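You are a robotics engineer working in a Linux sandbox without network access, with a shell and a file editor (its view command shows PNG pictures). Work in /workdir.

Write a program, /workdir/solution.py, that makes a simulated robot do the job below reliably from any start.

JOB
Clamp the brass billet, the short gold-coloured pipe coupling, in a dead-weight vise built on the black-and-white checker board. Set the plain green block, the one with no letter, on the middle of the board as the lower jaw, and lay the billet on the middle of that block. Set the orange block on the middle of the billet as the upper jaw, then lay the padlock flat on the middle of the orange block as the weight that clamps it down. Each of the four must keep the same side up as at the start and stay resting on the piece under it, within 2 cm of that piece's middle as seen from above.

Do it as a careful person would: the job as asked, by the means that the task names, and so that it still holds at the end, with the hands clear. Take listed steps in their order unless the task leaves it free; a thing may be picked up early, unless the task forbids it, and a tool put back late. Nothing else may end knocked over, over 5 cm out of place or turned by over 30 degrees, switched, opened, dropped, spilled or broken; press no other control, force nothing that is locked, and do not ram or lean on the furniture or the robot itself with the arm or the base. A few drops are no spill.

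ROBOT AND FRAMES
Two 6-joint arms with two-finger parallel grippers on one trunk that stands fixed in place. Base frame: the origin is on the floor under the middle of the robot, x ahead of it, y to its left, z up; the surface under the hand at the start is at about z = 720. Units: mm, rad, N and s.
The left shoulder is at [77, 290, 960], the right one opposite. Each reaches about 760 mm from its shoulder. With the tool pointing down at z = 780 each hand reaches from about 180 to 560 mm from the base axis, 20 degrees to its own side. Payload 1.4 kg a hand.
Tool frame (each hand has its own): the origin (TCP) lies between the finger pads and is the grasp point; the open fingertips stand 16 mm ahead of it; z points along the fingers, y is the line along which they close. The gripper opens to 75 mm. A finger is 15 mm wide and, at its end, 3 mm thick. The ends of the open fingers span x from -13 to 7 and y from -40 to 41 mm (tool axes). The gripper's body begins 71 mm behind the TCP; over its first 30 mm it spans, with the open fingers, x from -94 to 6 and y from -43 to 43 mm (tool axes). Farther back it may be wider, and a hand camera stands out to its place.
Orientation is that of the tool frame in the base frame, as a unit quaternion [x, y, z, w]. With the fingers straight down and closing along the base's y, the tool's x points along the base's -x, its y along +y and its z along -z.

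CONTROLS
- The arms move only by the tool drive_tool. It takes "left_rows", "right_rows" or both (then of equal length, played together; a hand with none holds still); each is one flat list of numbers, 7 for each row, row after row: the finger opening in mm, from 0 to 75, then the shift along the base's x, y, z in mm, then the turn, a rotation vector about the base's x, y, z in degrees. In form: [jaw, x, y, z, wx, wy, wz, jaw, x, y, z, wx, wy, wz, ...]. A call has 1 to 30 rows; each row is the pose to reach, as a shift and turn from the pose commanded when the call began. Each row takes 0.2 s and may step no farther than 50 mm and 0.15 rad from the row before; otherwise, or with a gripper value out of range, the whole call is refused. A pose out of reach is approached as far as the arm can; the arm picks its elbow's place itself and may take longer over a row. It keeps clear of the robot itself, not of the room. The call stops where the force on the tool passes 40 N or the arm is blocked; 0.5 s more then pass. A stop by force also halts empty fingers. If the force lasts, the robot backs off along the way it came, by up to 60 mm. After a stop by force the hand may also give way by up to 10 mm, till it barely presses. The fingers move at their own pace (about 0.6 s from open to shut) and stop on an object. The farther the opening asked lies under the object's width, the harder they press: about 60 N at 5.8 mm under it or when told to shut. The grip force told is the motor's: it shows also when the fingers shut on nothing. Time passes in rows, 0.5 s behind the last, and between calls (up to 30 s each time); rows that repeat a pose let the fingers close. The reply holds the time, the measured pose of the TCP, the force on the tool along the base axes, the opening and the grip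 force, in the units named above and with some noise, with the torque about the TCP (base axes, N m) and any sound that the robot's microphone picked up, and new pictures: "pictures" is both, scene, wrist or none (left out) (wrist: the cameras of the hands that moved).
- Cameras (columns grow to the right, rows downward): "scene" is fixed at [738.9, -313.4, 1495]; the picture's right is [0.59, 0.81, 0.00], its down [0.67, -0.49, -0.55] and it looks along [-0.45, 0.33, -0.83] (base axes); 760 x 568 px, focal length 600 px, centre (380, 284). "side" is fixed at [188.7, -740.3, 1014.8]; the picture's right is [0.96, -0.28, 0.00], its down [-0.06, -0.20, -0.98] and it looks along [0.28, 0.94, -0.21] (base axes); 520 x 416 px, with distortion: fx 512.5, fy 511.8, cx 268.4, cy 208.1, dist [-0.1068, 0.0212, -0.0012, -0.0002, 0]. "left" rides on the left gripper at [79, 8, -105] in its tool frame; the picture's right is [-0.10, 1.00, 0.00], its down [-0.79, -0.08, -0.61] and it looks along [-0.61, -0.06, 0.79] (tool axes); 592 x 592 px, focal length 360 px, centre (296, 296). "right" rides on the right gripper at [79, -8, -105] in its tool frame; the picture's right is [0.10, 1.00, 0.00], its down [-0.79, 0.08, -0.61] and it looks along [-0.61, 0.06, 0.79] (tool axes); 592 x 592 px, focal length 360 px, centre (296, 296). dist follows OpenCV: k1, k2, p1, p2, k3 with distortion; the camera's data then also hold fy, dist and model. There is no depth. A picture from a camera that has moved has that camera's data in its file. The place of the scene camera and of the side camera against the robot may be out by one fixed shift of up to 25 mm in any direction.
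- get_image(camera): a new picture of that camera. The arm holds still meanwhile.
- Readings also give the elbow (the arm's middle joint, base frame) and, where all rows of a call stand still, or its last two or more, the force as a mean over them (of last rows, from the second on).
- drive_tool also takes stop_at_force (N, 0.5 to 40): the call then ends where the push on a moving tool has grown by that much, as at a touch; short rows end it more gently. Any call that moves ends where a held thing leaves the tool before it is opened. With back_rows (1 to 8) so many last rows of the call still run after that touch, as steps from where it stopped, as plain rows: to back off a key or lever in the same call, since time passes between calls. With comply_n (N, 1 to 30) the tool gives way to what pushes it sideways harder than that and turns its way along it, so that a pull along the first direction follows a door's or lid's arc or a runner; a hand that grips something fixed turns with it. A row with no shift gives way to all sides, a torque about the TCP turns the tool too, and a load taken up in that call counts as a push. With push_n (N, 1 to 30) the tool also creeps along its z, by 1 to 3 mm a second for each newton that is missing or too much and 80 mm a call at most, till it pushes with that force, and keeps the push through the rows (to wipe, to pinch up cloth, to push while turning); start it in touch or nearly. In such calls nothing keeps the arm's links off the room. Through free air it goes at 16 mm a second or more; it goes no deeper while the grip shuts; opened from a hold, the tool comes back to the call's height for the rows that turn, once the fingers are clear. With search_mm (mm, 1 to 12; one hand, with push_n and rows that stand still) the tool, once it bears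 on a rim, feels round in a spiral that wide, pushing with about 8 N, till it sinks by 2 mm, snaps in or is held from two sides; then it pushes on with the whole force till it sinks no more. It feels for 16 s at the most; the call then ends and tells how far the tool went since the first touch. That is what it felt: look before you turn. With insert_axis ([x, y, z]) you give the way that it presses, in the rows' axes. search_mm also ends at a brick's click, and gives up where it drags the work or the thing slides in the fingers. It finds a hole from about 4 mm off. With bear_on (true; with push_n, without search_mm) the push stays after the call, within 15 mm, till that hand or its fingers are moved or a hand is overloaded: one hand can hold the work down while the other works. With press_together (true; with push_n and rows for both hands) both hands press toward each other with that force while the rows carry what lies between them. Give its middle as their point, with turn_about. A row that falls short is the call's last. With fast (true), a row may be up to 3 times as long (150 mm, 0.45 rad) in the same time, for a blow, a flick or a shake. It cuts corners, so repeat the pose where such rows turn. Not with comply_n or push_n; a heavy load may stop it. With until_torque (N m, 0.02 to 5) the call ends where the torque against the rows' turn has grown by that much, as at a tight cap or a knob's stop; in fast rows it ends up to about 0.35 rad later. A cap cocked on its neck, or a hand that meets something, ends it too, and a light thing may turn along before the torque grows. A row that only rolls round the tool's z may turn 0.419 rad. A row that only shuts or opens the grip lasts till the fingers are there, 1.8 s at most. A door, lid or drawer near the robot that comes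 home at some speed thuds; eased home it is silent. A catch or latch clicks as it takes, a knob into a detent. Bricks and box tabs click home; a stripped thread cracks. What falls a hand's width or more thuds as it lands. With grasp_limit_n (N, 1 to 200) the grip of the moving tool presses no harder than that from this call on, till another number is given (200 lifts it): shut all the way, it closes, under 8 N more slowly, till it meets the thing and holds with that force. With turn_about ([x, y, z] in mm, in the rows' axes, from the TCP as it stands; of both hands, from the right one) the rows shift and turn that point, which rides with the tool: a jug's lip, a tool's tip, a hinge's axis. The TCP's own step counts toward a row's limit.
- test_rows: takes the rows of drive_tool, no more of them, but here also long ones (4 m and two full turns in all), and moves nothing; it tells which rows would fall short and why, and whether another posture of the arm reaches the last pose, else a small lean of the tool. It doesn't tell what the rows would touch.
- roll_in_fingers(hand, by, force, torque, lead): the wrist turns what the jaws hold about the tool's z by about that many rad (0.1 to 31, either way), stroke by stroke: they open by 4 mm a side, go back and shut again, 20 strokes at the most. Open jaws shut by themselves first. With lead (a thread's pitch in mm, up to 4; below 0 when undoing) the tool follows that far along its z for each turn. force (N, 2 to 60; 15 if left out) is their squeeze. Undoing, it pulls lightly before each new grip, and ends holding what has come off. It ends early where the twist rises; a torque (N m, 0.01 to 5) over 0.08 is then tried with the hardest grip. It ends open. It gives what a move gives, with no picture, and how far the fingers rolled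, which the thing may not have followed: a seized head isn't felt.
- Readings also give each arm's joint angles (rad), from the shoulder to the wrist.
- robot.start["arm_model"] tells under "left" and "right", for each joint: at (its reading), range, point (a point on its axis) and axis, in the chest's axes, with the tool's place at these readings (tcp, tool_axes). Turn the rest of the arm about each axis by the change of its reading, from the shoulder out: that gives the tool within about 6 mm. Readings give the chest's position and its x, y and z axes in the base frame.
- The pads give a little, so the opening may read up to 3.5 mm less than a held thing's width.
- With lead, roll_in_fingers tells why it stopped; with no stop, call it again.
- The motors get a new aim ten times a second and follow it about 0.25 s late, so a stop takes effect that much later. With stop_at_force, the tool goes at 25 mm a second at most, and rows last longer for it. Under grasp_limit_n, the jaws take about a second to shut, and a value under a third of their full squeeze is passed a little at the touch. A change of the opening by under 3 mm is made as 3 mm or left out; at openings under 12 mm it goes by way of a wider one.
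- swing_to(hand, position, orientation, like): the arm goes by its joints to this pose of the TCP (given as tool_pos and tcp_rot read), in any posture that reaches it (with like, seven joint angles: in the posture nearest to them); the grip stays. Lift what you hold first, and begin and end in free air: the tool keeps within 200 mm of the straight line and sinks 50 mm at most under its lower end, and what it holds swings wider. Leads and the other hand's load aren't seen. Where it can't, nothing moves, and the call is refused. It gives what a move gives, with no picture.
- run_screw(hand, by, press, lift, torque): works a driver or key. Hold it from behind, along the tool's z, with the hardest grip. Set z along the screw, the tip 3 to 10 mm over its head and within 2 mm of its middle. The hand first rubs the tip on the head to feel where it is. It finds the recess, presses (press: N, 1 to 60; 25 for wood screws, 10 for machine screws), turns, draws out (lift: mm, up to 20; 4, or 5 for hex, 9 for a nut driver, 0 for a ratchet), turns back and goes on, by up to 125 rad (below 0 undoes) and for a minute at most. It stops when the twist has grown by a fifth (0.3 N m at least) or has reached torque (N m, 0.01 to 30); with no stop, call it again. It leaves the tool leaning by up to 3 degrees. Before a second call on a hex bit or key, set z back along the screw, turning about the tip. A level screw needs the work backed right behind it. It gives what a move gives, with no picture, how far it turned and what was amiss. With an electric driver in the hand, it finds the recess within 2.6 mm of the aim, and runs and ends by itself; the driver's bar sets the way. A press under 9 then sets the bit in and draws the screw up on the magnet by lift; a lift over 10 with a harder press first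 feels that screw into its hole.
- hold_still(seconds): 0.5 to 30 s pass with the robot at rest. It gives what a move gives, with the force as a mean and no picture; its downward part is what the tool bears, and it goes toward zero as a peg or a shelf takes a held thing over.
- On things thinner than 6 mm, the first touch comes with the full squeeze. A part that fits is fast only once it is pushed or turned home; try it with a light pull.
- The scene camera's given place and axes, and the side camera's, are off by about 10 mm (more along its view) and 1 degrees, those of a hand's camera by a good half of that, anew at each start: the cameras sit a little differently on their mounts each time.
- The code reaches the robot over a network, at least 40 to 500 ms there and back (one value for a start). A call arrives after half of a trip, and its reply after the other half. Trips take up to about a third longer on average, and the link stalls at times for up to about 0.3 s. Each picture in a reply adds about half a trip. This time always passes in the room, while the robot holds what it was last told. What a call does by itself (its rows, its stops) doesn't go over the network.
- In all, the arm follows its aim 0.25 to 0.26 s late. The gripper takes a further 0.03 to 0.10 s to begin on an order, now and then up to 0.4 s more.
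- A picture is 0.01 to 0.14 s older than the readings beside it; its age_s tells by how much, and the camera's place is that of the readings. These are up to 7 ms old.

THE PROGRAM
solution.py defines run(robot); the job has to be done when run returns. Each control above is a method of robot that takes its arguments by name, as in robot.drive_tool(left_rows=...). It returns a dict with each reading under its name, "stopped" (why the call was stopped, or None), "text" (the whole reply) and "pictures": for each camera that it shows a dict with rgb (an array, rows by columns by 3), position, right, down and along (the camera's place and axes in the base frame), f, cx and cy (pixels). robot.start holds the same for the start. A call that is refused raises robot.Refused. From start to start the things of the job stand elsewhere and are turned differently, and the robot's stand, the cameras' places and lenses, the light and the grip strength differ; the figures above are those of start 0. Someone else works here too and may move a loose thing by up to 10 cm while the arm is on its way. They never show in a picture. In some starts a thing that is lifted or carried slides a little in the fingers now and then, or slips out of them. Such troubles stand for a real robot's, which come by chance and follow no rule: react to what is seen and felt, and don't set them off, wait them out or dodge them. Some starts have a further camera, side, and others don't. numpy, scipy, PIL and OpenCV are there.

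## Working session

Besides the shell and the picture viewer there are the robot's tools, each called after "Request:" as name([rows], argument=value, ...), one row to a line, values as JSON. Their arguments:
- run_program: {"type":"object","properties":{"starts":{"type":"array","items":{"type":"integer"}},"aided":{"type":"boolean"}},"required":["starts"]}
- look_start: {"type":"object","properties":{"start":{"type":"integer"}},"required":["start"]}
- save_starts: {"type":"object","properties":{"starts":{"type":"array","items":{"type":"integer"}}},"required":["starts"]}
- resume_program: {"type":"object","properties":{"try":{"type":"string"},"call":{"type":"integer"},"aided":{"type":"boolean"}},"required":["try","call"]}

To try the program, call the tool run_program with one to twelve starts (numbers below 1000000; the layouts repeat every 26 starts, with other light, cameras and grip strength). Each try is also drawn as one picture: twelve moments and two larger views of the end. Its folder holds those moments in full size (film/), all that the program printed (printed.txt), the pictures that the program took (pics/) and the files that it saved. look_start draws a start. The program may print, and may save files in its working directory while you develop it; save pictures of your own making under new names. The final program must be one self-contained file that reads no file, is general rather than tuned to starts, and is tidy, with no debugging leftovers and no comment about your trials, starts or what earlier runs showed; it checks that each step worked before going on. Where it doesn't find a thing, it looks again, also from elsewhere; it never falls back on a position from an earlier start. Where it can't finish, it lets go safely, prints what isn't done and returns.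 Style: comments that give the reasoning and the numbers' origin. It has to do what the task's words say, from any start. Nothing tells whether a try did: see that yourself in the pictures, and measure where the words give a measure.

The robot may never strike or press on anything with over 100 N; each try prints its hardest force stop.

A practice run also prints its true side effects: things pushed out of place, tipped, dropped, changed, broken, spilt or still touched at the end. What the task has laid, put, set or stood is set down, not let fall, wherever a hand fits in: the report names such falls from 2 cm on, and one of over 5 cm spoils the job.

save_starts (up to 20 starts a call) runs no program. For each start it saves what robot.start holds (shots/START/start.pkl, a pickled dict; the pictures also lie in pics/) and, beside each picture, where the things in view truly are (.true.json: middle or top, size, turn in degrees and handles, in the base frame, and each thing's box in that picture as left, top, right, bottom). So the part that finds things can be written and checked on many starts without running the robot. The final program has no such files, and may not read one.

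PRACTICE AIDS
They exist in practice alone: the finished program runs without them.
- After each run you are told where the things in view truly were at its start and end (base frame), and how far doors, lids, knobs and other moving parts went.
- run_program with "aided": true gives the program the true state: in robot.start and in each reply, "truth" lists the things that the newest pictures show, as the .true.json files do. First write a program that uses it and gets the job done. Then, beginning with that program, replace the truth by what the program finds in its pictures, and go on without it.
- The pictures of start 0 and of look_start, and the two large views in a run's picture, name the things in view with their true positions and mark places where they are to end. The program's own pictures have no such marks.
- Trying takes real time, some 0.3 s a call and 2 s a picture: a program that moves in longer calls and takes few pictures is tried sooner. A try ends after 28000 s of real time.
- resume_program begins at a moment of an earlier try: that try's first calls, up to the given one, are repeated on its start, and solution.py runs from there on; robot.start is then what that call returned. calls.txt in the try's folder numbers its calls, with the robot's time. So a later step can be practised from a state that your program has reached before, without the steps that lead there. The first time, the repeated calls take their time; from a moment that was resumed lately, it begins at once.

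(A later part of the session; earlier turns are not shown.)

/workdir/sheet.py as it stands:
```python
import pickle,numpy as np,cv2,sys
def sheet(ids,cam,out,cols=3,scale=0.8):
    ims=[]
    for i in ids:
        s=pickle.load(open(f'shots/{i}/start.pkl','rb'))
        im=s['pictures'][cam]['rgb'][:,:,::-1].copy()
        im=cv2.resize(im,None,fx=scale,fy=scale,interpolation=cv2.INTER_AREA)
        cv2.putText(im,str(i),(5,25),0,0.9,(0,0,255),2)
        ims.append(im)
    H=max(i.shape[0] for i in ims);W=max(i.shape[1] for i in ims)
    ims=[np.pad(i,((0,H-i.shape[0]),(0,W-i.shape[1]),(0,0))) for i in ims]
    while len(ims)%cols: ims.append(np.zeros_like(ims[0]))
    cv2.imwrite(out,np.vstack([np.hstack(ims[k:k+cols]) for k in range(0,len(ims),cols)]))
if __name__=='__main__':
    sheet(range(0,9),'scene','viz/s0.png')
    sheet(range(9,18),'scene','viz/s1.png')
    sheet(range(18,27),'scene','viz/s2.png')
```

View /workdir/viz/s0.png

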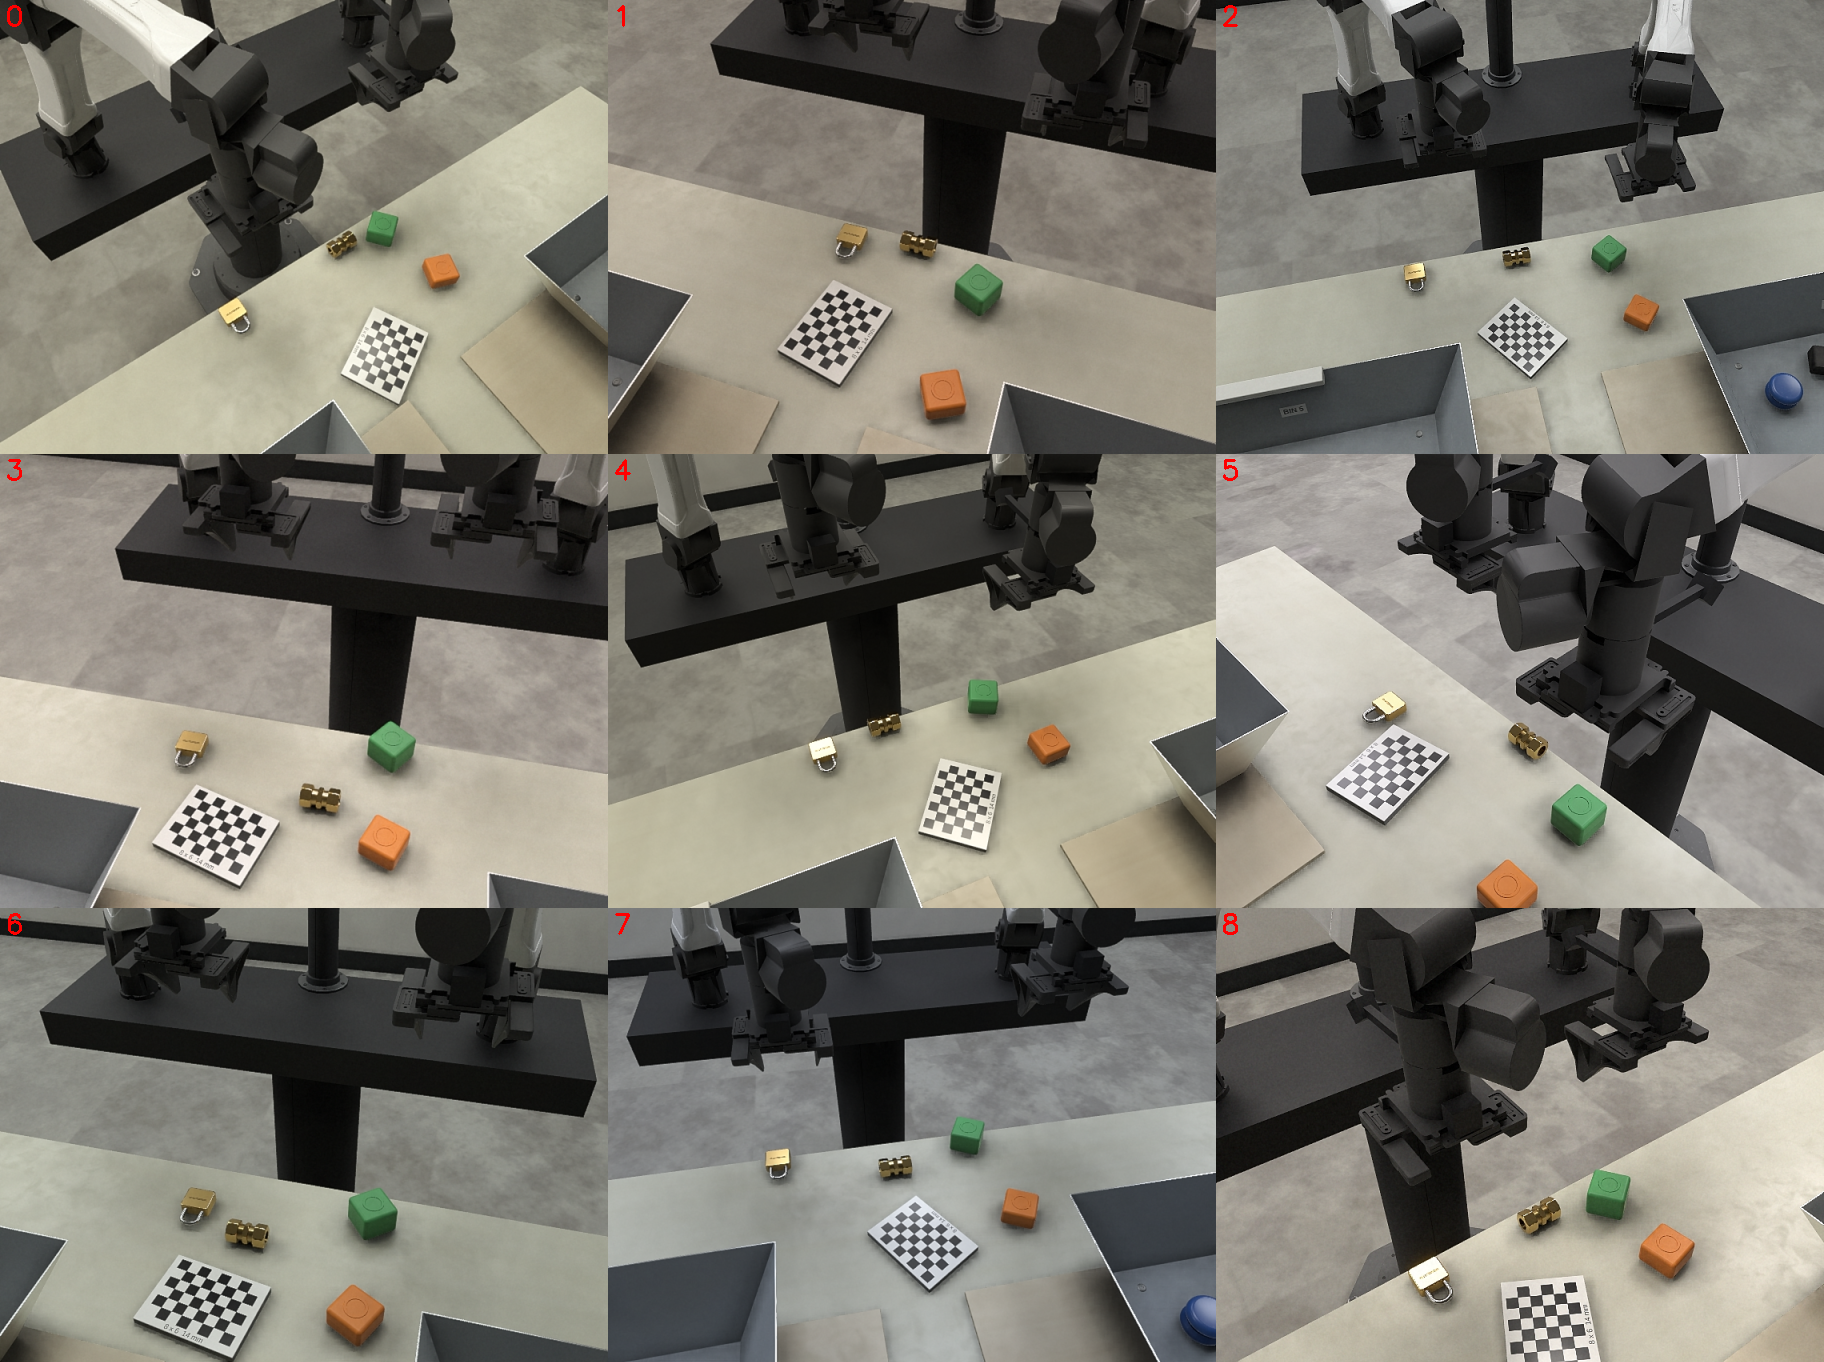

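View /workdir/viz/s1.png

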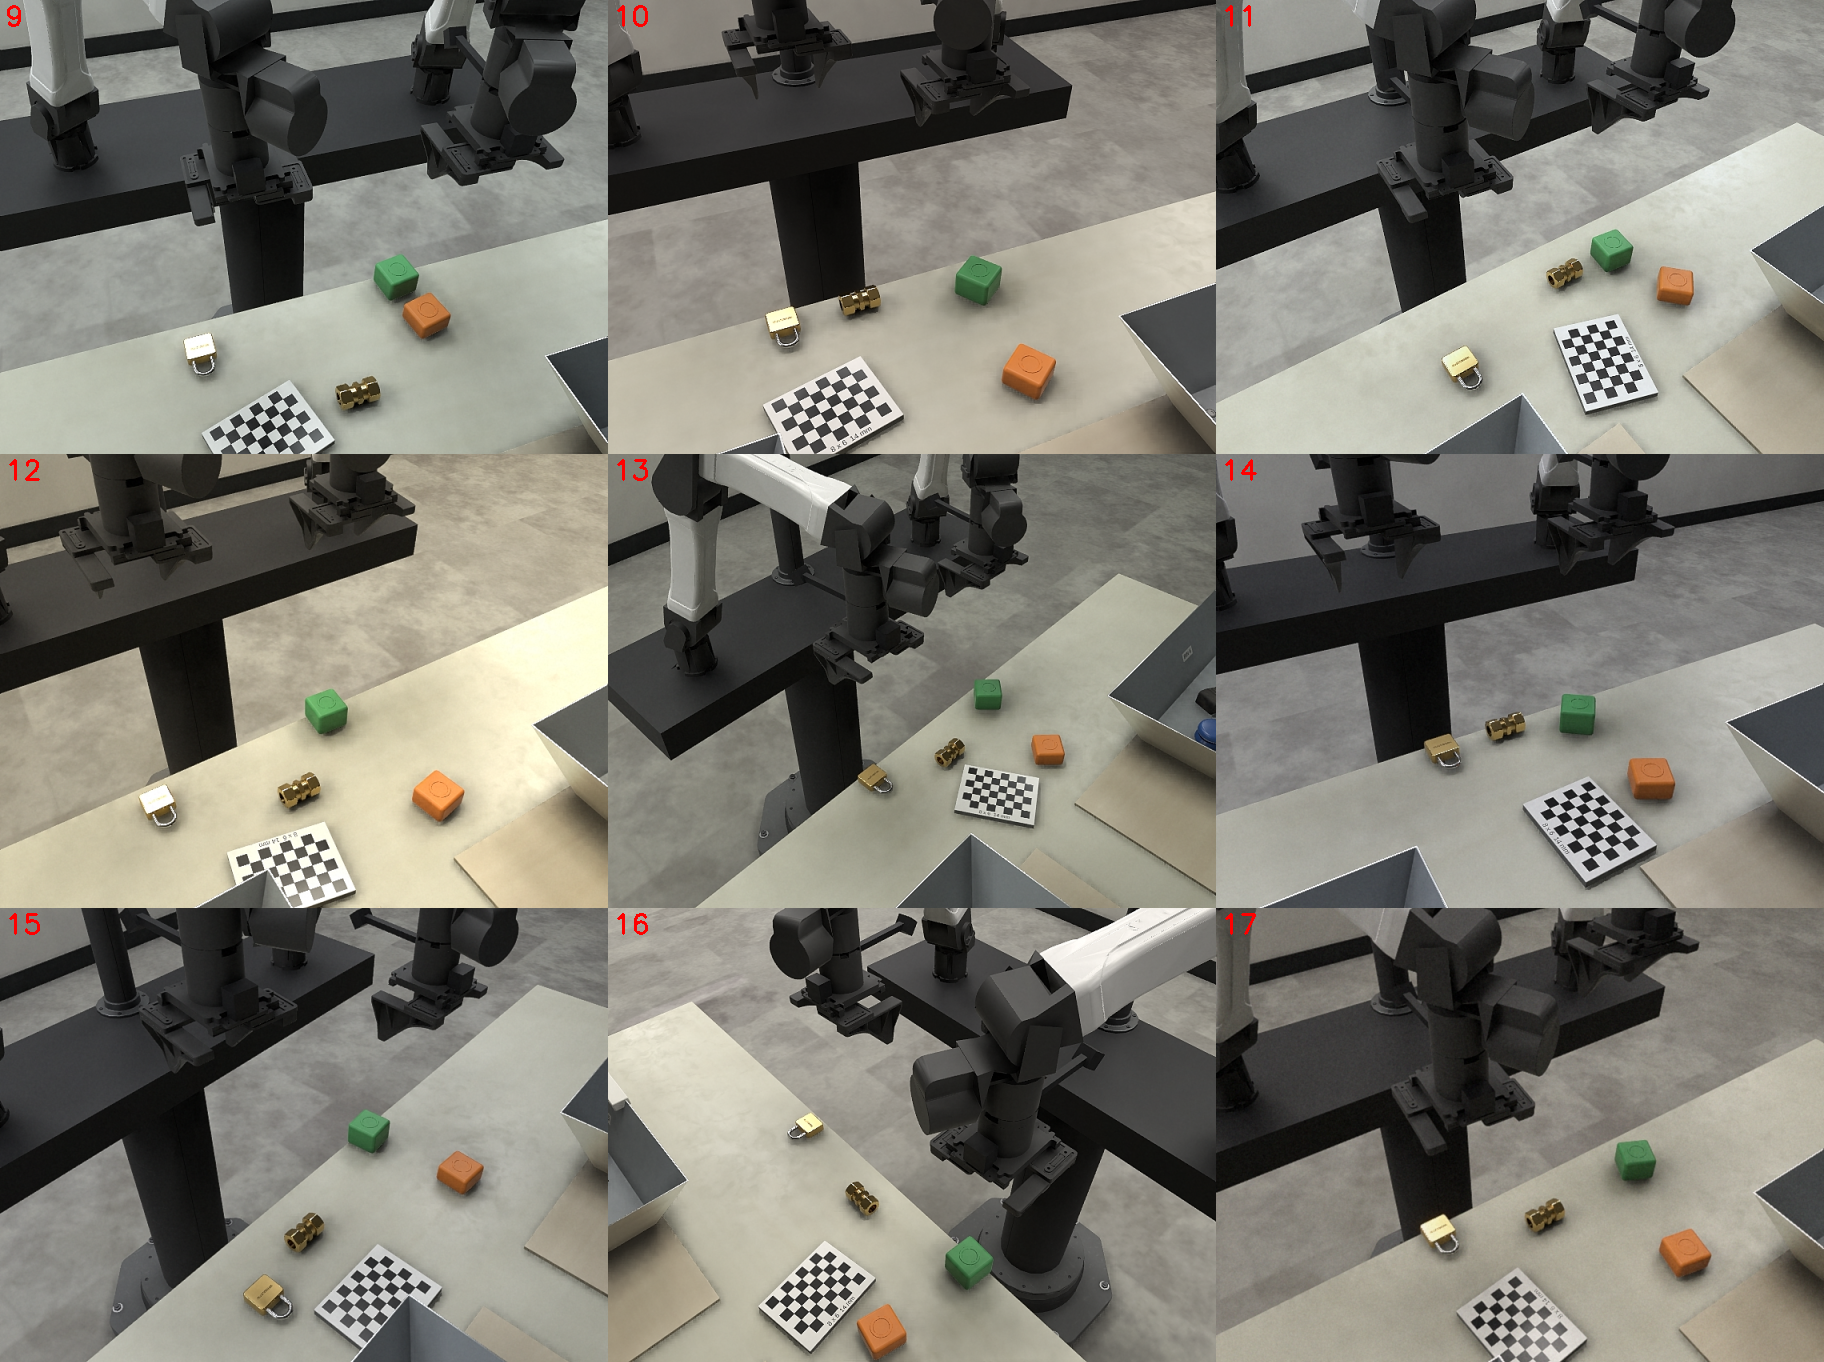

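View /workdir/viz/s2.png

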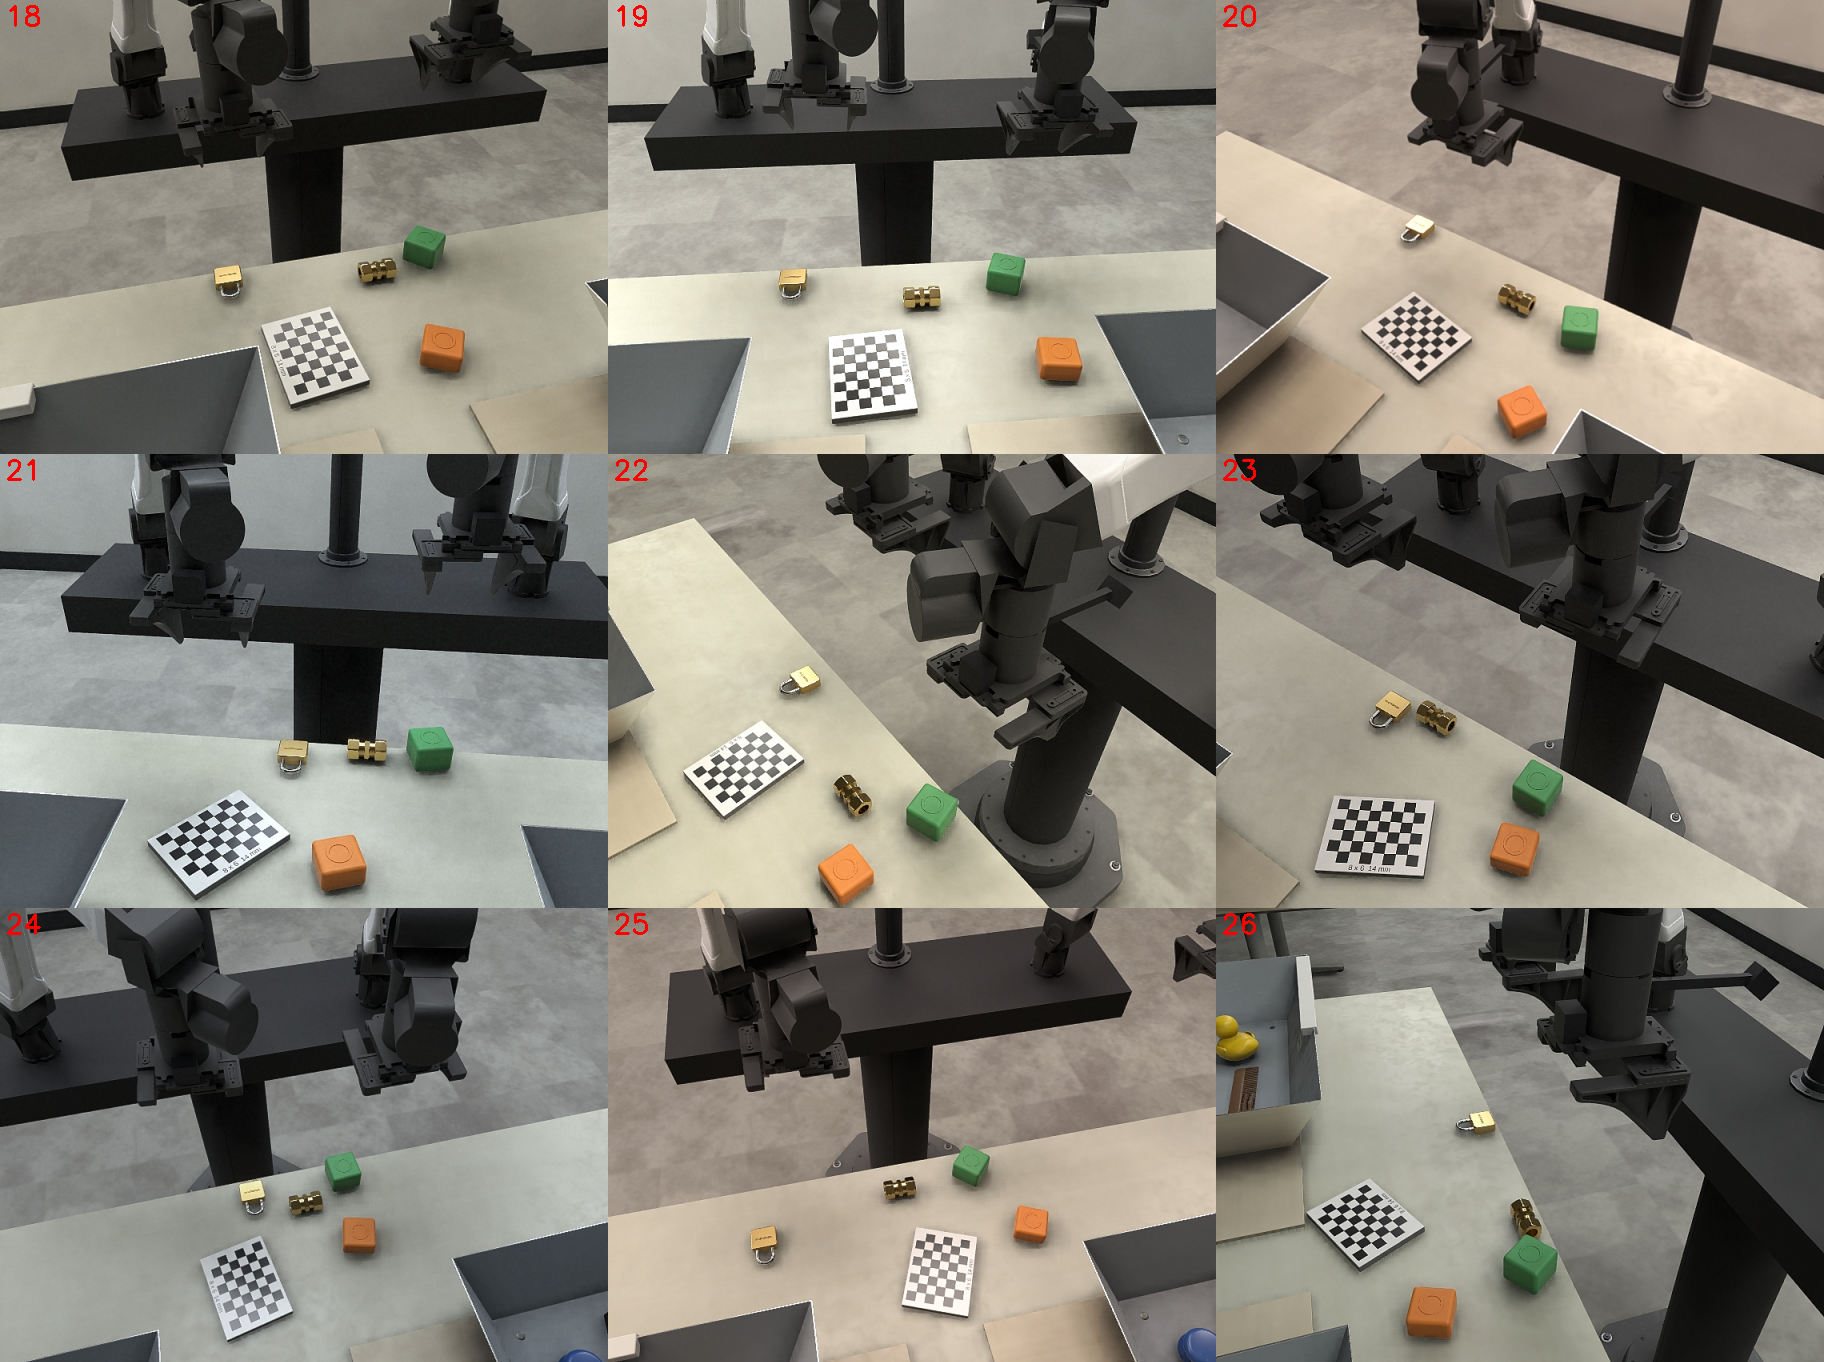

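```bash
cd /workdir; cat > kin.py <<'E'
import numpy as np, pickle, json
from scipy.spatial.transform import Rotation as Rot
from scipy.optimize import least_squares
J=[0,1,3,4,5,6]
class Arm:
    def __init__(s,start,side):
        m=start['arm_model'][side]
        s.at=np.array(m['at'])[J]; s.rng=np.array(m['range'])[J]
        s.pt=np.array(m['point'])[J]+np.array([0,0,960.]); s.ax=np.array(m['axis'])[J]
        s.ax/=np.linalg.norm(s.ax,axis=1)[:,None]
        s.tcp=np.array(m['tcp'])+np.array([0,0,960.])
        U,_,V=np.linalg.svd(np.array(m['tool_axes']).T); s.R0=U@V
    def fk(s,q,full=False):
        R=np.eye(3);t=np.zeros(3);P=[];A=[]
        for i in range(6):
            P.append(R@s.pt[i]+t);A.append(R@s.ax[i])
            r=Rot.from_rotvec(s.ax[i]*(q[i]-s.at[i])).as_matrix()
            t=t+R@(s.pt[i]-r@s.pt[i]);R=R@r
        if full: return R@s.tcp+t,R@s.R0,np.array(P),np.array(A)
        return R@s.tcp+t,R@s.R0
    def ik(s,p,R,q0=None,it=60):
        q=(s.at if q0 is None else q0).copy()
        for _ in range(it):
            pp,RR,P,A=s.fk(q,True)
            e=np.r_[p-pp,200*Rot.from_matrix(R@RR.T).as_rotvec()]
            if np.linalg.norm(e)<0.05: break
            Jm=np.vstack([np.cross(A,pp-P).T,200*A.T])
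            dq=np.linalg.solve(Jm.T@Jm+100*np.eye(6),Jm.T@e)
            dq*=min(1,0.4/np.abs(dq).max())
            q=np.clip(q+dq,s.rng[:,0],s.rng[:,1])
        return q,np.linalg.norm(e)
def toolR(yaw,tilt):
    return Rot.from_euler('z',yaw,degrees=True).as_matrix()@Rot.from_euler('y',-tilt,degrees=True).as_matrix()@np.diag([-1.,1,-1])
def truth(i):
    T={}
    for c in ['scene','left','right','side']:
        for t in json.load(open(f'shots/{i}/pics/000_{c}.true.json'))['things']:
            n=t['name']
            if n=='toy block':
                if t['size']==[50,50,40]: n='green'
                elif t['size']==[50,50,30]: n='orange'
            n={'checker board':'board','brass coupling':'billet'}.get(n,n)
            T[n]=t
    return T
def start(i): return pickle.load(open(f'shots/{i}/start.pkl','rb'))
E
cat > r1.py <<'E'
from kin import *
s=start(0)
A={k:Arm(s,k) for k in('left','right')}
for k,a in A.items():
    print(k,np.round(a.fk(np.array([0,1.57,1.57,0,1.5708,0]),True)[2]), np.round(a.fk(np.array([0,1.57,1.57,0,1.5708,0]))[0]))
for i in range(26):
    T=truth(i); b=np.array(T['board']['centre'])
    out=f'{i} {b[:2]}'
    for k,a in A.items():
        base=a.pt[0]; az=np.degrees(np.arctan2(b[1]-base[1],b[0]-base[0]))
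        out+=f' | {k} d={np.hypot(*(b-base)[:2]):.0f} az={az:.0f}'
        for z in (760,880):
          for tilt in range(0,80,2):
            q,e=a.ik(np.r_[b[:2],z],toolR(az,tilt))
            if e<0.5 and q[2]<2.75: out+=f' t={tilt}';break
    print(out)
E
python3 r1.py
```

```text
left [[ 60. 300. 919.]
 [ 80. 300. 960.]
 [344. 300. 960.]
 [404. 300. 715.]
 [444. 300. 641.]
 [405. 300. 606.]] [361. 300. 475.]
right [[  60. -300.  919.]
 [  80. -300.  960.]
 [ 344. -300.  960.]
 [ 404. -300.  715.]
 [ 444. -300.  641.]
 [ 405. -300.  606.]] [ 361. -300.  475.]
0 [597. -53.] | left d=643 az=-33 t=38 t=42 | right d=591 az=25 t=24 t=30
1 [559. -42.] | left d=605 az=-34 t=28 t=32 | right d=562 az=27 t=18 t=24
2 [525. -75.] | left d=597 az=-39 t=26 t=32 | right d=517 az=26 t=6 t=12
3 [ 575. -128.] | left d=670 az=-40 t=44 t=48 | right d=543 az=18 t=14 t=18
4 [560.  -9.] | left d=588 az=-32 t=24 t=28 | right d=579 az=30 t=22 t=26
5 [ 500. -116.] | left d=606 az=-43 t=28 t=32 | right d=477 az=23 t=0 t=4
6 [546.  -7.] | left d=575 az=-32 t=20 t=26 | right d=567 az=31 t=18 t=24
7 [580.   5.] | left d=598 az=-30 t=26 t=32 | right d=603 az=30 t=28 t=32
8 [533. -82.] | left d=608 az=-39 t=28 t=34 | right d=521 az=25 t=8 t=14
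9 [ 517. -128.] | left d=626 az=-43 t=32 t=38 | right d=488 az=21 t=0 t=6
10 [ 546. -121.] | left d=643 az=-41 t=38 t=42 | right d=518 az=20 t=8 t=14
11 [545.  20.] | left d=560 az=-30 t=18 t=22 | right d=581 az=33 t=22 t=28
12 [584. -89.] | left d=653 az=-37 t=40 t=44 | right d=565 az=22 t=18 t=24
13 [567. -80.] | left d=634 az=-37 t=34 t=40 | right d=553 az=23 t=16 t=22
14 [596.  26.] | left d=602 az=-27 t=28 t=32 | right d=627 az=31 t=34 t=38
15 [573. -99.] | left d=650 az=-38 t=38 t=44 | right d=551 az=21 t=16 t=20
16 [618.  14.] | left d=627 az=-27 t=34 t=38 | right d=640 az=29 t=36 t=40
17 [ 512. -116.] | left d=614 az=-43 t=30 t=34 | right d=488 az=22 t=0 t=6
18 [ 556. -114.] | left d=646 az=-40 t=38 t=42 | right d=530 az=21 t=10 t=16
19 [586. -64.] | left d=640 az=-35 t=36 t=40 | right d=577 az=24 t=22 t=26
20 [ 576. -147.] | left d=683 az=-41 t=48 t=52 | right d=538 az=17 t=12 t=18
21 [ 514. -116.] | left d=616 az=-42 t=30 t=36 | right d=490 az=22 t=0 t=6
22 [617. -99.] | left d=685 az=-36 t=48 t=52 | right d=592 az=20 t=24 t=30
23 [529. -84.] | left d=606 az=-39 t=28 t=34 | right d=516 az=25 t=6 t=12
24 [501. -31.] | left d=551 az=-37 t=16 t=20 | right d=517 az=31 t=6 t=12
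25 [578. -46.] | left d=623 az=-34 t=32 t=36 | right d=577 az=26 t=22 t=26
```

```bash
cd /workdir; python3 -c "
from sheet import *
sheet([1,3,9,12,16,21],'right','viz/w0.png',3,1.0)
"
```

```text
(no output)
```

View /workdir/viz/w0.png

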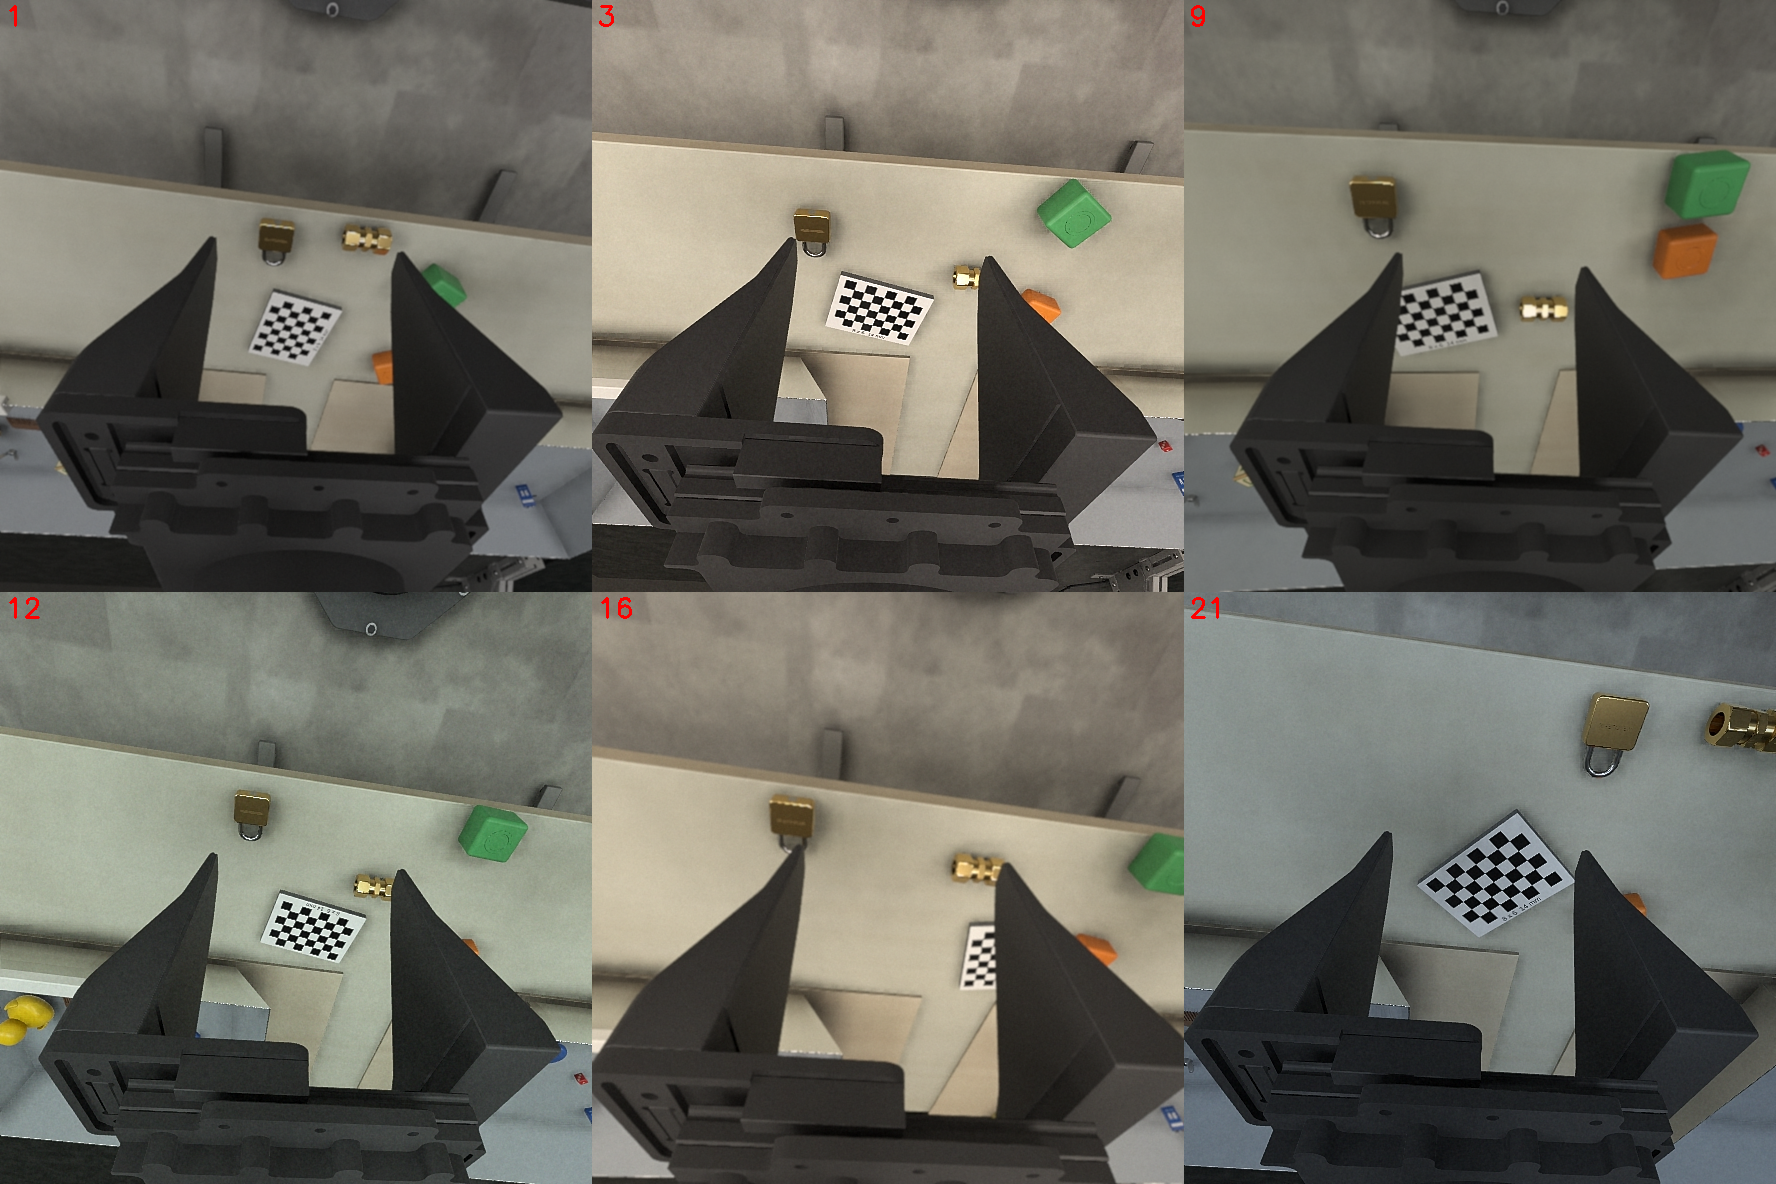

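```bash
cd /workdir; cat > devlib.py <<'E'
import numpy as np, pickle
from scipy.spatial.transform import Rotation as Rot
def toolR(yaw,tilt):
    return Rot.from_euler('z',yaw,degrees=True).as_matrix()@Rot.from_euler('y',-tilt,degrees=True).as_matrix()@np.diag([-1.,1,-1])
class Dev:
    def __init__(s,robot):
        s.r=robot; s.last=robot.start; s.log=[('start',None,robot.start)]
        s.cmd={h:s.pose(h) for h in('left','right')}; s.jaw={'left':75,'right':75}
        s.T={}
        for t in robot.start.get('truth',[]):
            n=t['name']
            if n=='toy block': n='green' if t['size'][2]==40 else 'orange'
            n={'checker board':'board','brass coupling':'billet'}.get(n,n); s.T[n]=t
    def pose(s,h): return np.array(s.last[h+'_tool_pos'],float),Rot.from_quat(s.last[h+'_tcp_rot']).as_matrix()
    def go(s,h,p,R,jaw=None,pic='none',speed=25,hold=2,tag='',**kw):
        p0,R0=s.cmd[h]; jaw=s.jaw[h] if jaw is None else jaw
        d=np.array(p,float)-p0; w=Rot.from_matrix(R@R0.T).as_rotvec()
        n=int(max(1,np.ceil(np.linalg.norm(d)/speed),np.ceil(np.linalg.norm(w)/0.1)))
        n=min(n,30-hold)
        rows=[]
        for k in list(range(1,n+1))+[n]*hold: rows+= [jaw]+list(d*k/n)+list(np.degrees(w)*k/n)
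        s.last=s.r.drive_tool(**{h+'_rows':[float(x) for x in rows]},pictures=pic,**kw)
        s.cmd[h]=(np.array(p,float),R); s.jaw[h]=jaw
        pm,Rm=s.pose(h)
        print(tag,h,'cmd',np.round(p,1),'err',np.round(pm-p,1),np.round(np.degrees(Rot.from_matrix(Rm@R.T).as_rotvec()),1),'F',s.last[h+'_wrist_force'],'o',s.last[h+'_opening'],s.last[h+'_finger_force'],'t',s.last['t'],s.last['stopped'])
        s.log.append((tag,(h,np.array(p,float),R,jaw),s.last))
        return s.last
    def save(s): pickle.dump(s.log,open('log.pkl','wb'))
E
cat > exp1_body.py <<'E'
def run(robot):
    D=Dev(robot); b=np.array(D.T['board']['centre'],float)
    try:
      for h,sg in(('right',-1),('left',1)):
        o='left' if h=='right' else 'right'
        D.go(o,[250,-sg*330,930],toolR(0,0))
        base=np.array([60,sg*300]); az=np.degrees(np.arctan2(b[1]-base[1],b[0]-base[0]))
        k=0
        for dy,tilt,dist in [(0,0,200),(25,0,200),(-25,0,200),(0,15,200),(30,15,160),(-30,15,160),(0,0,120),(0,15,100),(0,25,130),(20,25,130),(-20,25,130),(0,0,280),(0,-10,240),(45,5,220),(-45,5,220),(0,0,200)]:
            R=toolR(az+dy,tilt)
            a=R@np.array([-0.66,0,0.75])
            p=b-dist*a
            p[2]=max(p[2],800)
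            D.go(h,p,R,pic='wrist',tag='cal')
        print(D.last['text'])
    finally: D.save()
E
cat devlib.py exp1_body.py > solution.py
```

```text
(no output)
```

Request:
run_program(starts=[1,4,6], aided=true)

```text
start 1: the program ran to its end; ended at 81 s after 34 calls; force stops 0; side effects: none; picture: runs/003_start1/film.png
truly, at the start (base frame, mm): toy block middle [446.0, 127.0, 740.0], turned -117.0 degrees; checker board middle [559.0, -42.0, 725.0], turned 168.0 degrees; brass coupling middle [387.0, 21.0, 734.0], turned -90.0 degrees; toy block middle [608.0, 121.0, 735.0], turned 117.0 degrees; padlock middle [413.0, -82.0, 727.0], turned -90.0 degrees
truly, at the end (base frame, mm): toy block middle [446.0, 127.0, 740.0], turned -117.0 degrees; checker board middle [559.0, -42.0, 725.0], turned 168.0 degrees; brass coupling middle [387.0, 21.0, 734.0], turned -90.0 degrees; toy block middle [608.0, 121.0, 735.0], turned 117.0 degrees; padlock middle [413.0, -82.0, 727.0], turned -90.0 degrees
48.3 None
cal left cmd [491.9  71.6 875. ] err [ 6.  39.  -6.7] [ -0.2   0.5 -14.1] F [0.2, -0.1, -1.0] o 74.9 0.1 t 51.1 None
cal left cmd [421.8  52.  835.7] err [ 7.9 40.7 -5.4] [  2.8  -1.5 -14.3] F [4.1, -1.5, -1.6] o 74.9 0.0 t 53.3 None
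cal left cmd [426.3 -31.7 813.6] err [ 6.2 39.9  3.7] [  3.1  -1.  -14.3] F [-3.7, 3.6, 0.0] o 74.9 0.1 t 55.5 None
cal left cmd [501.6  78.  813.6] err [ 7.5 39.7  4.3] [  1.2  -3.7 -13.6] F [-5.8, 1.7, 0.3] o 74.9 0.1 t 58.7 None
cal left cmd [493.7   2.8 815. ] err [ 5.6 59.  -2.1] [ -2.7  -2.2 -21.5] F [1.3, -1.1, -0.5] o 74.9 0.1 t 60.2 None
cal left cmd [490.4   5.  800. ] err [ 2.8 60.5 -6.8] [  2.5  -5.2 -20.9] F [-5.2, 3.4, -0.8] o 74.9 0.0 t 61.9 None
cal left cmd [460.9  25.3 800. ] err [ 7.6 57.3 -6. ] [  5.   -7.3 -19.4] F [7.4, -4.5, -2.8] o 74.9 0.1 t 63.2 None
cal left cmd [443.8 -12.4 800. ] err [ 9.7 57.   3.7] [  6.8  -6.6 -19.9] F [-3.5, 2.5, 1.0] o 74.9 0.1 t 65.0 None
cal left cmd [489.8  54.8 800. ] err [ 8.9 56.7  2.4] [  1.5  -9.7 -19.1] F [-4.8, 1.1, 1.0] o 74.9 0.1 t 67.4 None
cal left cmd [406.6  62.5 935. ] err [ 7.6 58.2 -3.4] [ -3.   -2.8 -21.7] F [-2.2, 2.8, -2.2] o 74.9 0.0 t 69.8 None
cal left cmd [456.1  28.5 929.8] err [-16.2  74.7   4.6] [ -8.3  -6.  -21.2] F [-10.5, 6.4, -4.3] o 74.9 0.0 t 70.9 None
cal left cmd [402.7 -71.2 876.7] err [-18.1  74.7  -4.1] [  4.   -7.6 -21.6] F [4.4, -3.1, -0.3] o 74.9 0.1 t 73.7 None
cal left cmd [529.8 114.3 876.7] err [-18.   73.5   4.6] [ -7.7  -4.3 -21. ] F [-6.3, 1.1, 0.0] o 74.9 0.2 t 77.9 None
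cal left cmd [450.1  32.6 875. ] err [-16.6  73.5  -3.6] [ -4.8  -6.9 -21.5] F [3.3, -1.4, 0.4] o 74.9 0.1 t 80.5 None
t: 80.5
left_tool_pos: [433.5, 106.1, 871.4]
left_tcp_rot: [0.468, 0.881, -0.022, 0.069]
left_wrist_force: [3.3, -1.4, 0.4]
left_mean force: [3.79, -1.49, -0.22]
left_torque: [-0.06, 0.0, -0.06]
left_opening: 74.9
left_finger_force: 0.1
left_joint angles: [0.51, 0.651, 0.0, 1.379, 0.974, 1.529, -0.466]
left_elbow: [217.0, 212.2, 1170.0]
right_tool_pos: [221.1, -346.1, 931.5]
right_tcp_rot: [0.001, 0.999, -0.003, 0.05]
right_wrist_force: [2.4, 0.3, 0.0]
right_mean force: [1.51, 0.11, 0.18]
right_torque: [-0.01, -0.02, -0.07]
right_opening: 74.9
right_finger_force: 0.1
right_joint angles: [-0.236, -0.321, 0.0, 2.272, 1.091, 1.553, -0.232]
right_elbow: [-2.0, -284.8, 1211.0]
left joints allow a turn about the tool's z of: [1.571, -2.618]
chest position: [-0.1, -0.0, 959.9]
chest axes: [[1.0, 0.0, 0.0], [0.0, 1.0, 0.0], [0.0, 0.0, 1.0]]

start 4: the program ran to its end; ended at 93 s after 34 calls; force stops 0; side effects: none; picture: runs/003_start4/film.png
truly, at the start (base frame, mm): toy block middle [395.0, 107.0, 740.0], turned 65.0 degrees; checker board middle [560.0, -9.0, 725.0], turned 142.0 degrees; brass coupling middle [383.0, -72.0, 734.0], turned -90.0 degrees; toy block middle [521.0, 164.0, 735.0], turned 4.0 degrees; padlock middle [407.0, -182.0, 727.0], turned -90.0 degrees
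truly, at the end (base frame, mm): toy block middle [395.0, 107.0, 740.0], turned 65.0 degrees; checker board middle [560.0, -9.0, 725.0], turned 142.0 degrees; brass coupling middle [383.0, -72.0, 734.0], turned -90.0 degrees; toy block middle [521.0, 164.0, 735.0], turned 4.0 degrees; padlock middle [407.0, -182.0, 727.0], turned -90.0 degrees
-0.2] F [-0.9, -0.4, 0.1] o 74.9 0.0 t 55.6 None
cal left cmd [487.6 101.3 875. ] err [-1.8 -0.7 -1. ] [0.2 0.  0.3] F [-1.3, 0.3, -0.5] o 74.9 0.1 t 58.8 None
cal left cmd [418.5  78.4 835.7] err [ -8.5   8.4 -12.4] [ 0.9  2.1 -0.2] F [-3.2, 2.6, -2.6] o 74.9 0.0 t 61.3 None
cal left cmd [427.   -5.  813.6] err [ 1.8 -1.2  3.3] [-0.6 -0.2 -0.4] F [-3.7, 4.6, -0.4] o 74.9 0.2 t 63.9 None
cal left cmd [497.  108.2 813.6] err [-0.4  1.   3.3] [-0.  -0.4  0.3] F [-5.9, 2.6, 0.1] o 74.9 0.0 t 67.4 None
cal left cmd [492.6  32.6 815. ] err [-2.3 23.7 -1.3] [-2.5 -1.8 -7.3] F [-4.8, 3.0, 0.8] o 74.9 0.1 t 69.3 None
cal left cmd [489.3  34.7 800. ] err [ 4.5 18.2  9.2] [-2.  -5.6 -7. ] F [-10.1, 4.6, 0.4] o 74.9 0.0 t 71.3 None
cal left cmd [458.8  53.5 800. ] err [ 1.9 18.7 -3.7] [ 0.2 -4.2 -6.7] F [4.4, -2.8, -0.6] o 74.9 0.0 t 73.0 None
cal left cmd [443.5  15.2 800. ] err [ 0.7 19.1  3.6] [ 0.8 -4.4 -7.1] F [-3.6, 3.3, 0.9] o 74.9 0.0 t 75.2 None
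cal left cmd [486.3  84.4 800. ] err [ 1.4 18.   1.7] [-1.5 -4.8 -6.5] F [-4.7, 1.4, 1.2] o 74.9 0.0 t 77.9 None
cal left cmd [402.8  88.2 935. ] err [-0.8 17.   1.1] [-2.9 -2.6 -7.4] F [-3.1, 2.7, -1.7] o 74.9 0.1 t 80.7 None
cal left cmd [453.9  56.6 929.8] err [-24.4  32.5   8.4] [-6.7 -7.3 -7.1] F [-3.6, 2.1, 0.8] o 74.9 0.1 t 82.0 None
cal left cmd [405.2 -45.5 876.7] err [-26.5  33.5  -2.8] [ 1.9 -7.9 -7.4] F [5.5, -4.3, 0.9] o 74.9 0.0 t 85.2 None
cal left cmd [523.5 145.8 876.7] err [-26.   32.9   6. ] [-8.1 -2.3 -6.9] F [-4.7, 0.3, -0.7] o 74.9 0.0 t 89.7 None
cal left cmd [447.7  60.4 875. ] err [-25.2  35.2  -3. ] [-5.2 -6.5 -7.6] F [2.5, -0.9, -0.5] o 74.9 0.1 t 92.7 None
t: 92.7
left_tool_pos: [422.5, 95.6, 872.0]
left_tcp_rot: [0.336, 0.939, -0.028, 0.067]
left_wrist_force: [2.5, -0.9, -0.5]
left_mean force: [2.19, -0.78, -0.81]
left_torque: [-0.04, -0.04, -0.04]
left_opening: 74.9
left_finger_force: 0.1
left_joint angles: [0.518, 0.648, 0.0, 1.382, 0.97, 1.539, -0.166]
left_elbow: [215.8, 211.0, 1170.9]
right_tool_pos: [213.6, -340.6, 933.0]
right_tcp_rot: [0.042, 0.997, -0.006, 0.068]
right_wrist_force: [1.7, 0.3, 0.6]
right_mean force: [1.14, -0.05, -0.02]
right_torque: [-0.03, -0.02, -0.06]
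right_opening: 74.9
right_finger_force: 0.1
right_joint angles: [-0.23, -0.393, 0.0, 2.311, 1.089, 1.559, -0.147]
right_elbow: [-19.0, -281.2, 1204.1]
left joints allow a turn about the tool's z of: [1.92, -2.269]
chest position: [-0.0, -0.0, 960.2]
chest axes: [[1.0, 0.0, 0.0], [0.0, 1.0, 0.0], [0.0, 0.0, 1.0]]

start 6: the program ran to its end; ended at 86 s after 34 calls; force stops 0; side effects: none; picture: runs/003_start6/film.png
truly, at the start (base frame, mm): toy block middle [369.0, 164.0, 740.0], turned 128.0 degrees; checker board middle [546.0, -7.0, 725.0], turned 81.0 degrees; brass coupling middle [436.0, 11.0, 734.0], turned -90.0 degrees; toy block middle [523.0, 170.0, 735.0], turned -28.0 degrees; padlock middle [406.0, -75.0, 727.0], turned -90.0 degrees
truly, at the end (base frame, mm): toy block middle [369.0, 164.0, 740.0], turned 128.0 degrees; checker board middle [546.0, -7.0, 725.0], turned 81.0 degrees; brass coupling middle [472.0, 49.0, 734.0], turned -90.0 degrees; toy block middle [523.0, 170.0, 735.0], turned -28.0 degrees; padlock middle [406.0, -75.0, 727.0], turned -90.0 degrees
 ] [-0.3 -0.4 -0.2] F [-2.3, 2.3, 0.1] o 75.1 0.0 t 51.2 None
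cal left cmd [474.6 104.1 875. ] err [-2.5 -1.4 -6.2] [0.5 0.6 0.1] F [5.1, -2.4, -1.2] o 75.1 0.1 t 54.2 None
cal left cmd [405.4  81.8 835.7] err [-0.5  1.6 -3.5] [ 0.4  0.7 -0.2] F [3.6, -1.6, -1.0] o 75.1 0.1 t 56.5 None
cal left cmd [413.   -1.7 813.6] err [0.7 0.6 3.8] [-0.5 -0.4 -0.3] F [-4.2, 5.6, 0.4] o 75.1 0.0 t 58.9 None
cal left cmd [484.1 110.8 813.6] err [-0.2 -0.9  3.6] [-0.1 -0.7  0.1] F [-5.1, 1.6, -0.3] o 75.1 0.2 t 62.2 None
cal left cmd [479.   35.3 815. ] err [10.5  4.3  7.5] [-3.4 -3.9 -3.4] F [-6.0, 4.6, 1.3] o 75.1 0.1 t 64.2 None
cal left cmd [475.7  37.4 800. ] err [ -6.8  14.3 -16.3] [ 1.3  1.3 -2.8] F [10.0, -5.6, -2.5] o 75.1 0.1 t 65.9 None
cal left cmd [445.4  56.5 800. ] err [-0.7  9.7 -4.6] [ 0.5 -1.3 -2.8] F [3.9, -3.3, -1.4] o 75.1 0.1 t 67.4 None
cal left cmd [429.8  18.3 800. ] err [1.1 8.8 2.9] [-0.  -2.3 -3.1] F [-1.2, 2.0, 0.4] o 75.1 0.0 t 69.3 None
cal left cmd [473.2  87.1 800. ] err [0.2 7.9 2.4] [-0.8 -2.4 -2.8] F [-2.2, 0.6, 1.2] o 75.1 0.0 t 71.8 None
cal left cmd [389.8  91.7 935. ] err [-1.4 10.1  1. ] [-1.3 -1.3 -3.2] F [-4.4, 3.2, -1.3] o 75.1 0.1 t 74.3 None
cal left cmd [440.5  59.6 929.8] err [-20.7  23.1   2.1] [-5.7 -7.4 -3.3] F [-8.3, 6.1, -2.6] o 75.1 0.1 t 75.5 None
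cal left cmd [390.9 -42.  876.7] err [-28.2  26.9  -3.2] [ 1.8 -5.8 -3.1] F [0.6, -0.2, -0.8] o 75.1 0.0 t 78.4 None
cal left cmd [511.  148.1 876.7] err [-27.8  24.3   4.5] [-6.7 -2.1 -3.1] F [-6.6, 1.1, -2.0] o 75.1 0.1 t 82.7 None
cal left cmd [434.4  63.5 875. ] err [-25.5  25.3  -4.1] [-3.9 -5.1 -3.1] F [4.1, -2.3, -0.5] o 75.1 0.1 t 85.5 None
t: 85.5
left_tool_pos: [408.9, 88.8, 870.9]
left_tcp_rot: [0.303, 0.951, -0.02, 0.052]
left_wrist_force: [4.1, -2.3, -0.5]
left_mean force: [4.4, -1.56, -0.02]
left_torque: [-0.05, 0.02, -0.08]
left_opening: 75.1
left_finger_force: 0.1
left_joint angles: [0.546, 0.644, 0.0, 1.391, 0.993, 1.555, -0.07]
left_elbow: [213.0, 206.9, 1170.9]
right_tool_pos: [219.2, -346.9, 931.5]
right_tcp_rot: [0.01, 0.998, -0.001, 0.056]
right_wrist_force: [0.7, 0.0, -0.2]
right_mean force: [1.14, -0.04, 0.08]
right_torque: [-0.03, 0.03, 0.01]
right_opening: 75.1
right_finger_force: 0.0
right_joint angles: [-0.251, -0.337, 0.0, 2.283, 1.087, 1.546, -0.229]
right_elbow: [-4.9, -282.9, 1209.2]
left joints allow a turn about the tool's z of: [1.92, -2.094]
chest position: [-0.0, 0.1, 960.2]
chest axes: [[1.0, 0.0, 0.0], [0.0, 1.0, 0.0], [0.0, 0.0, 1.0]]
```

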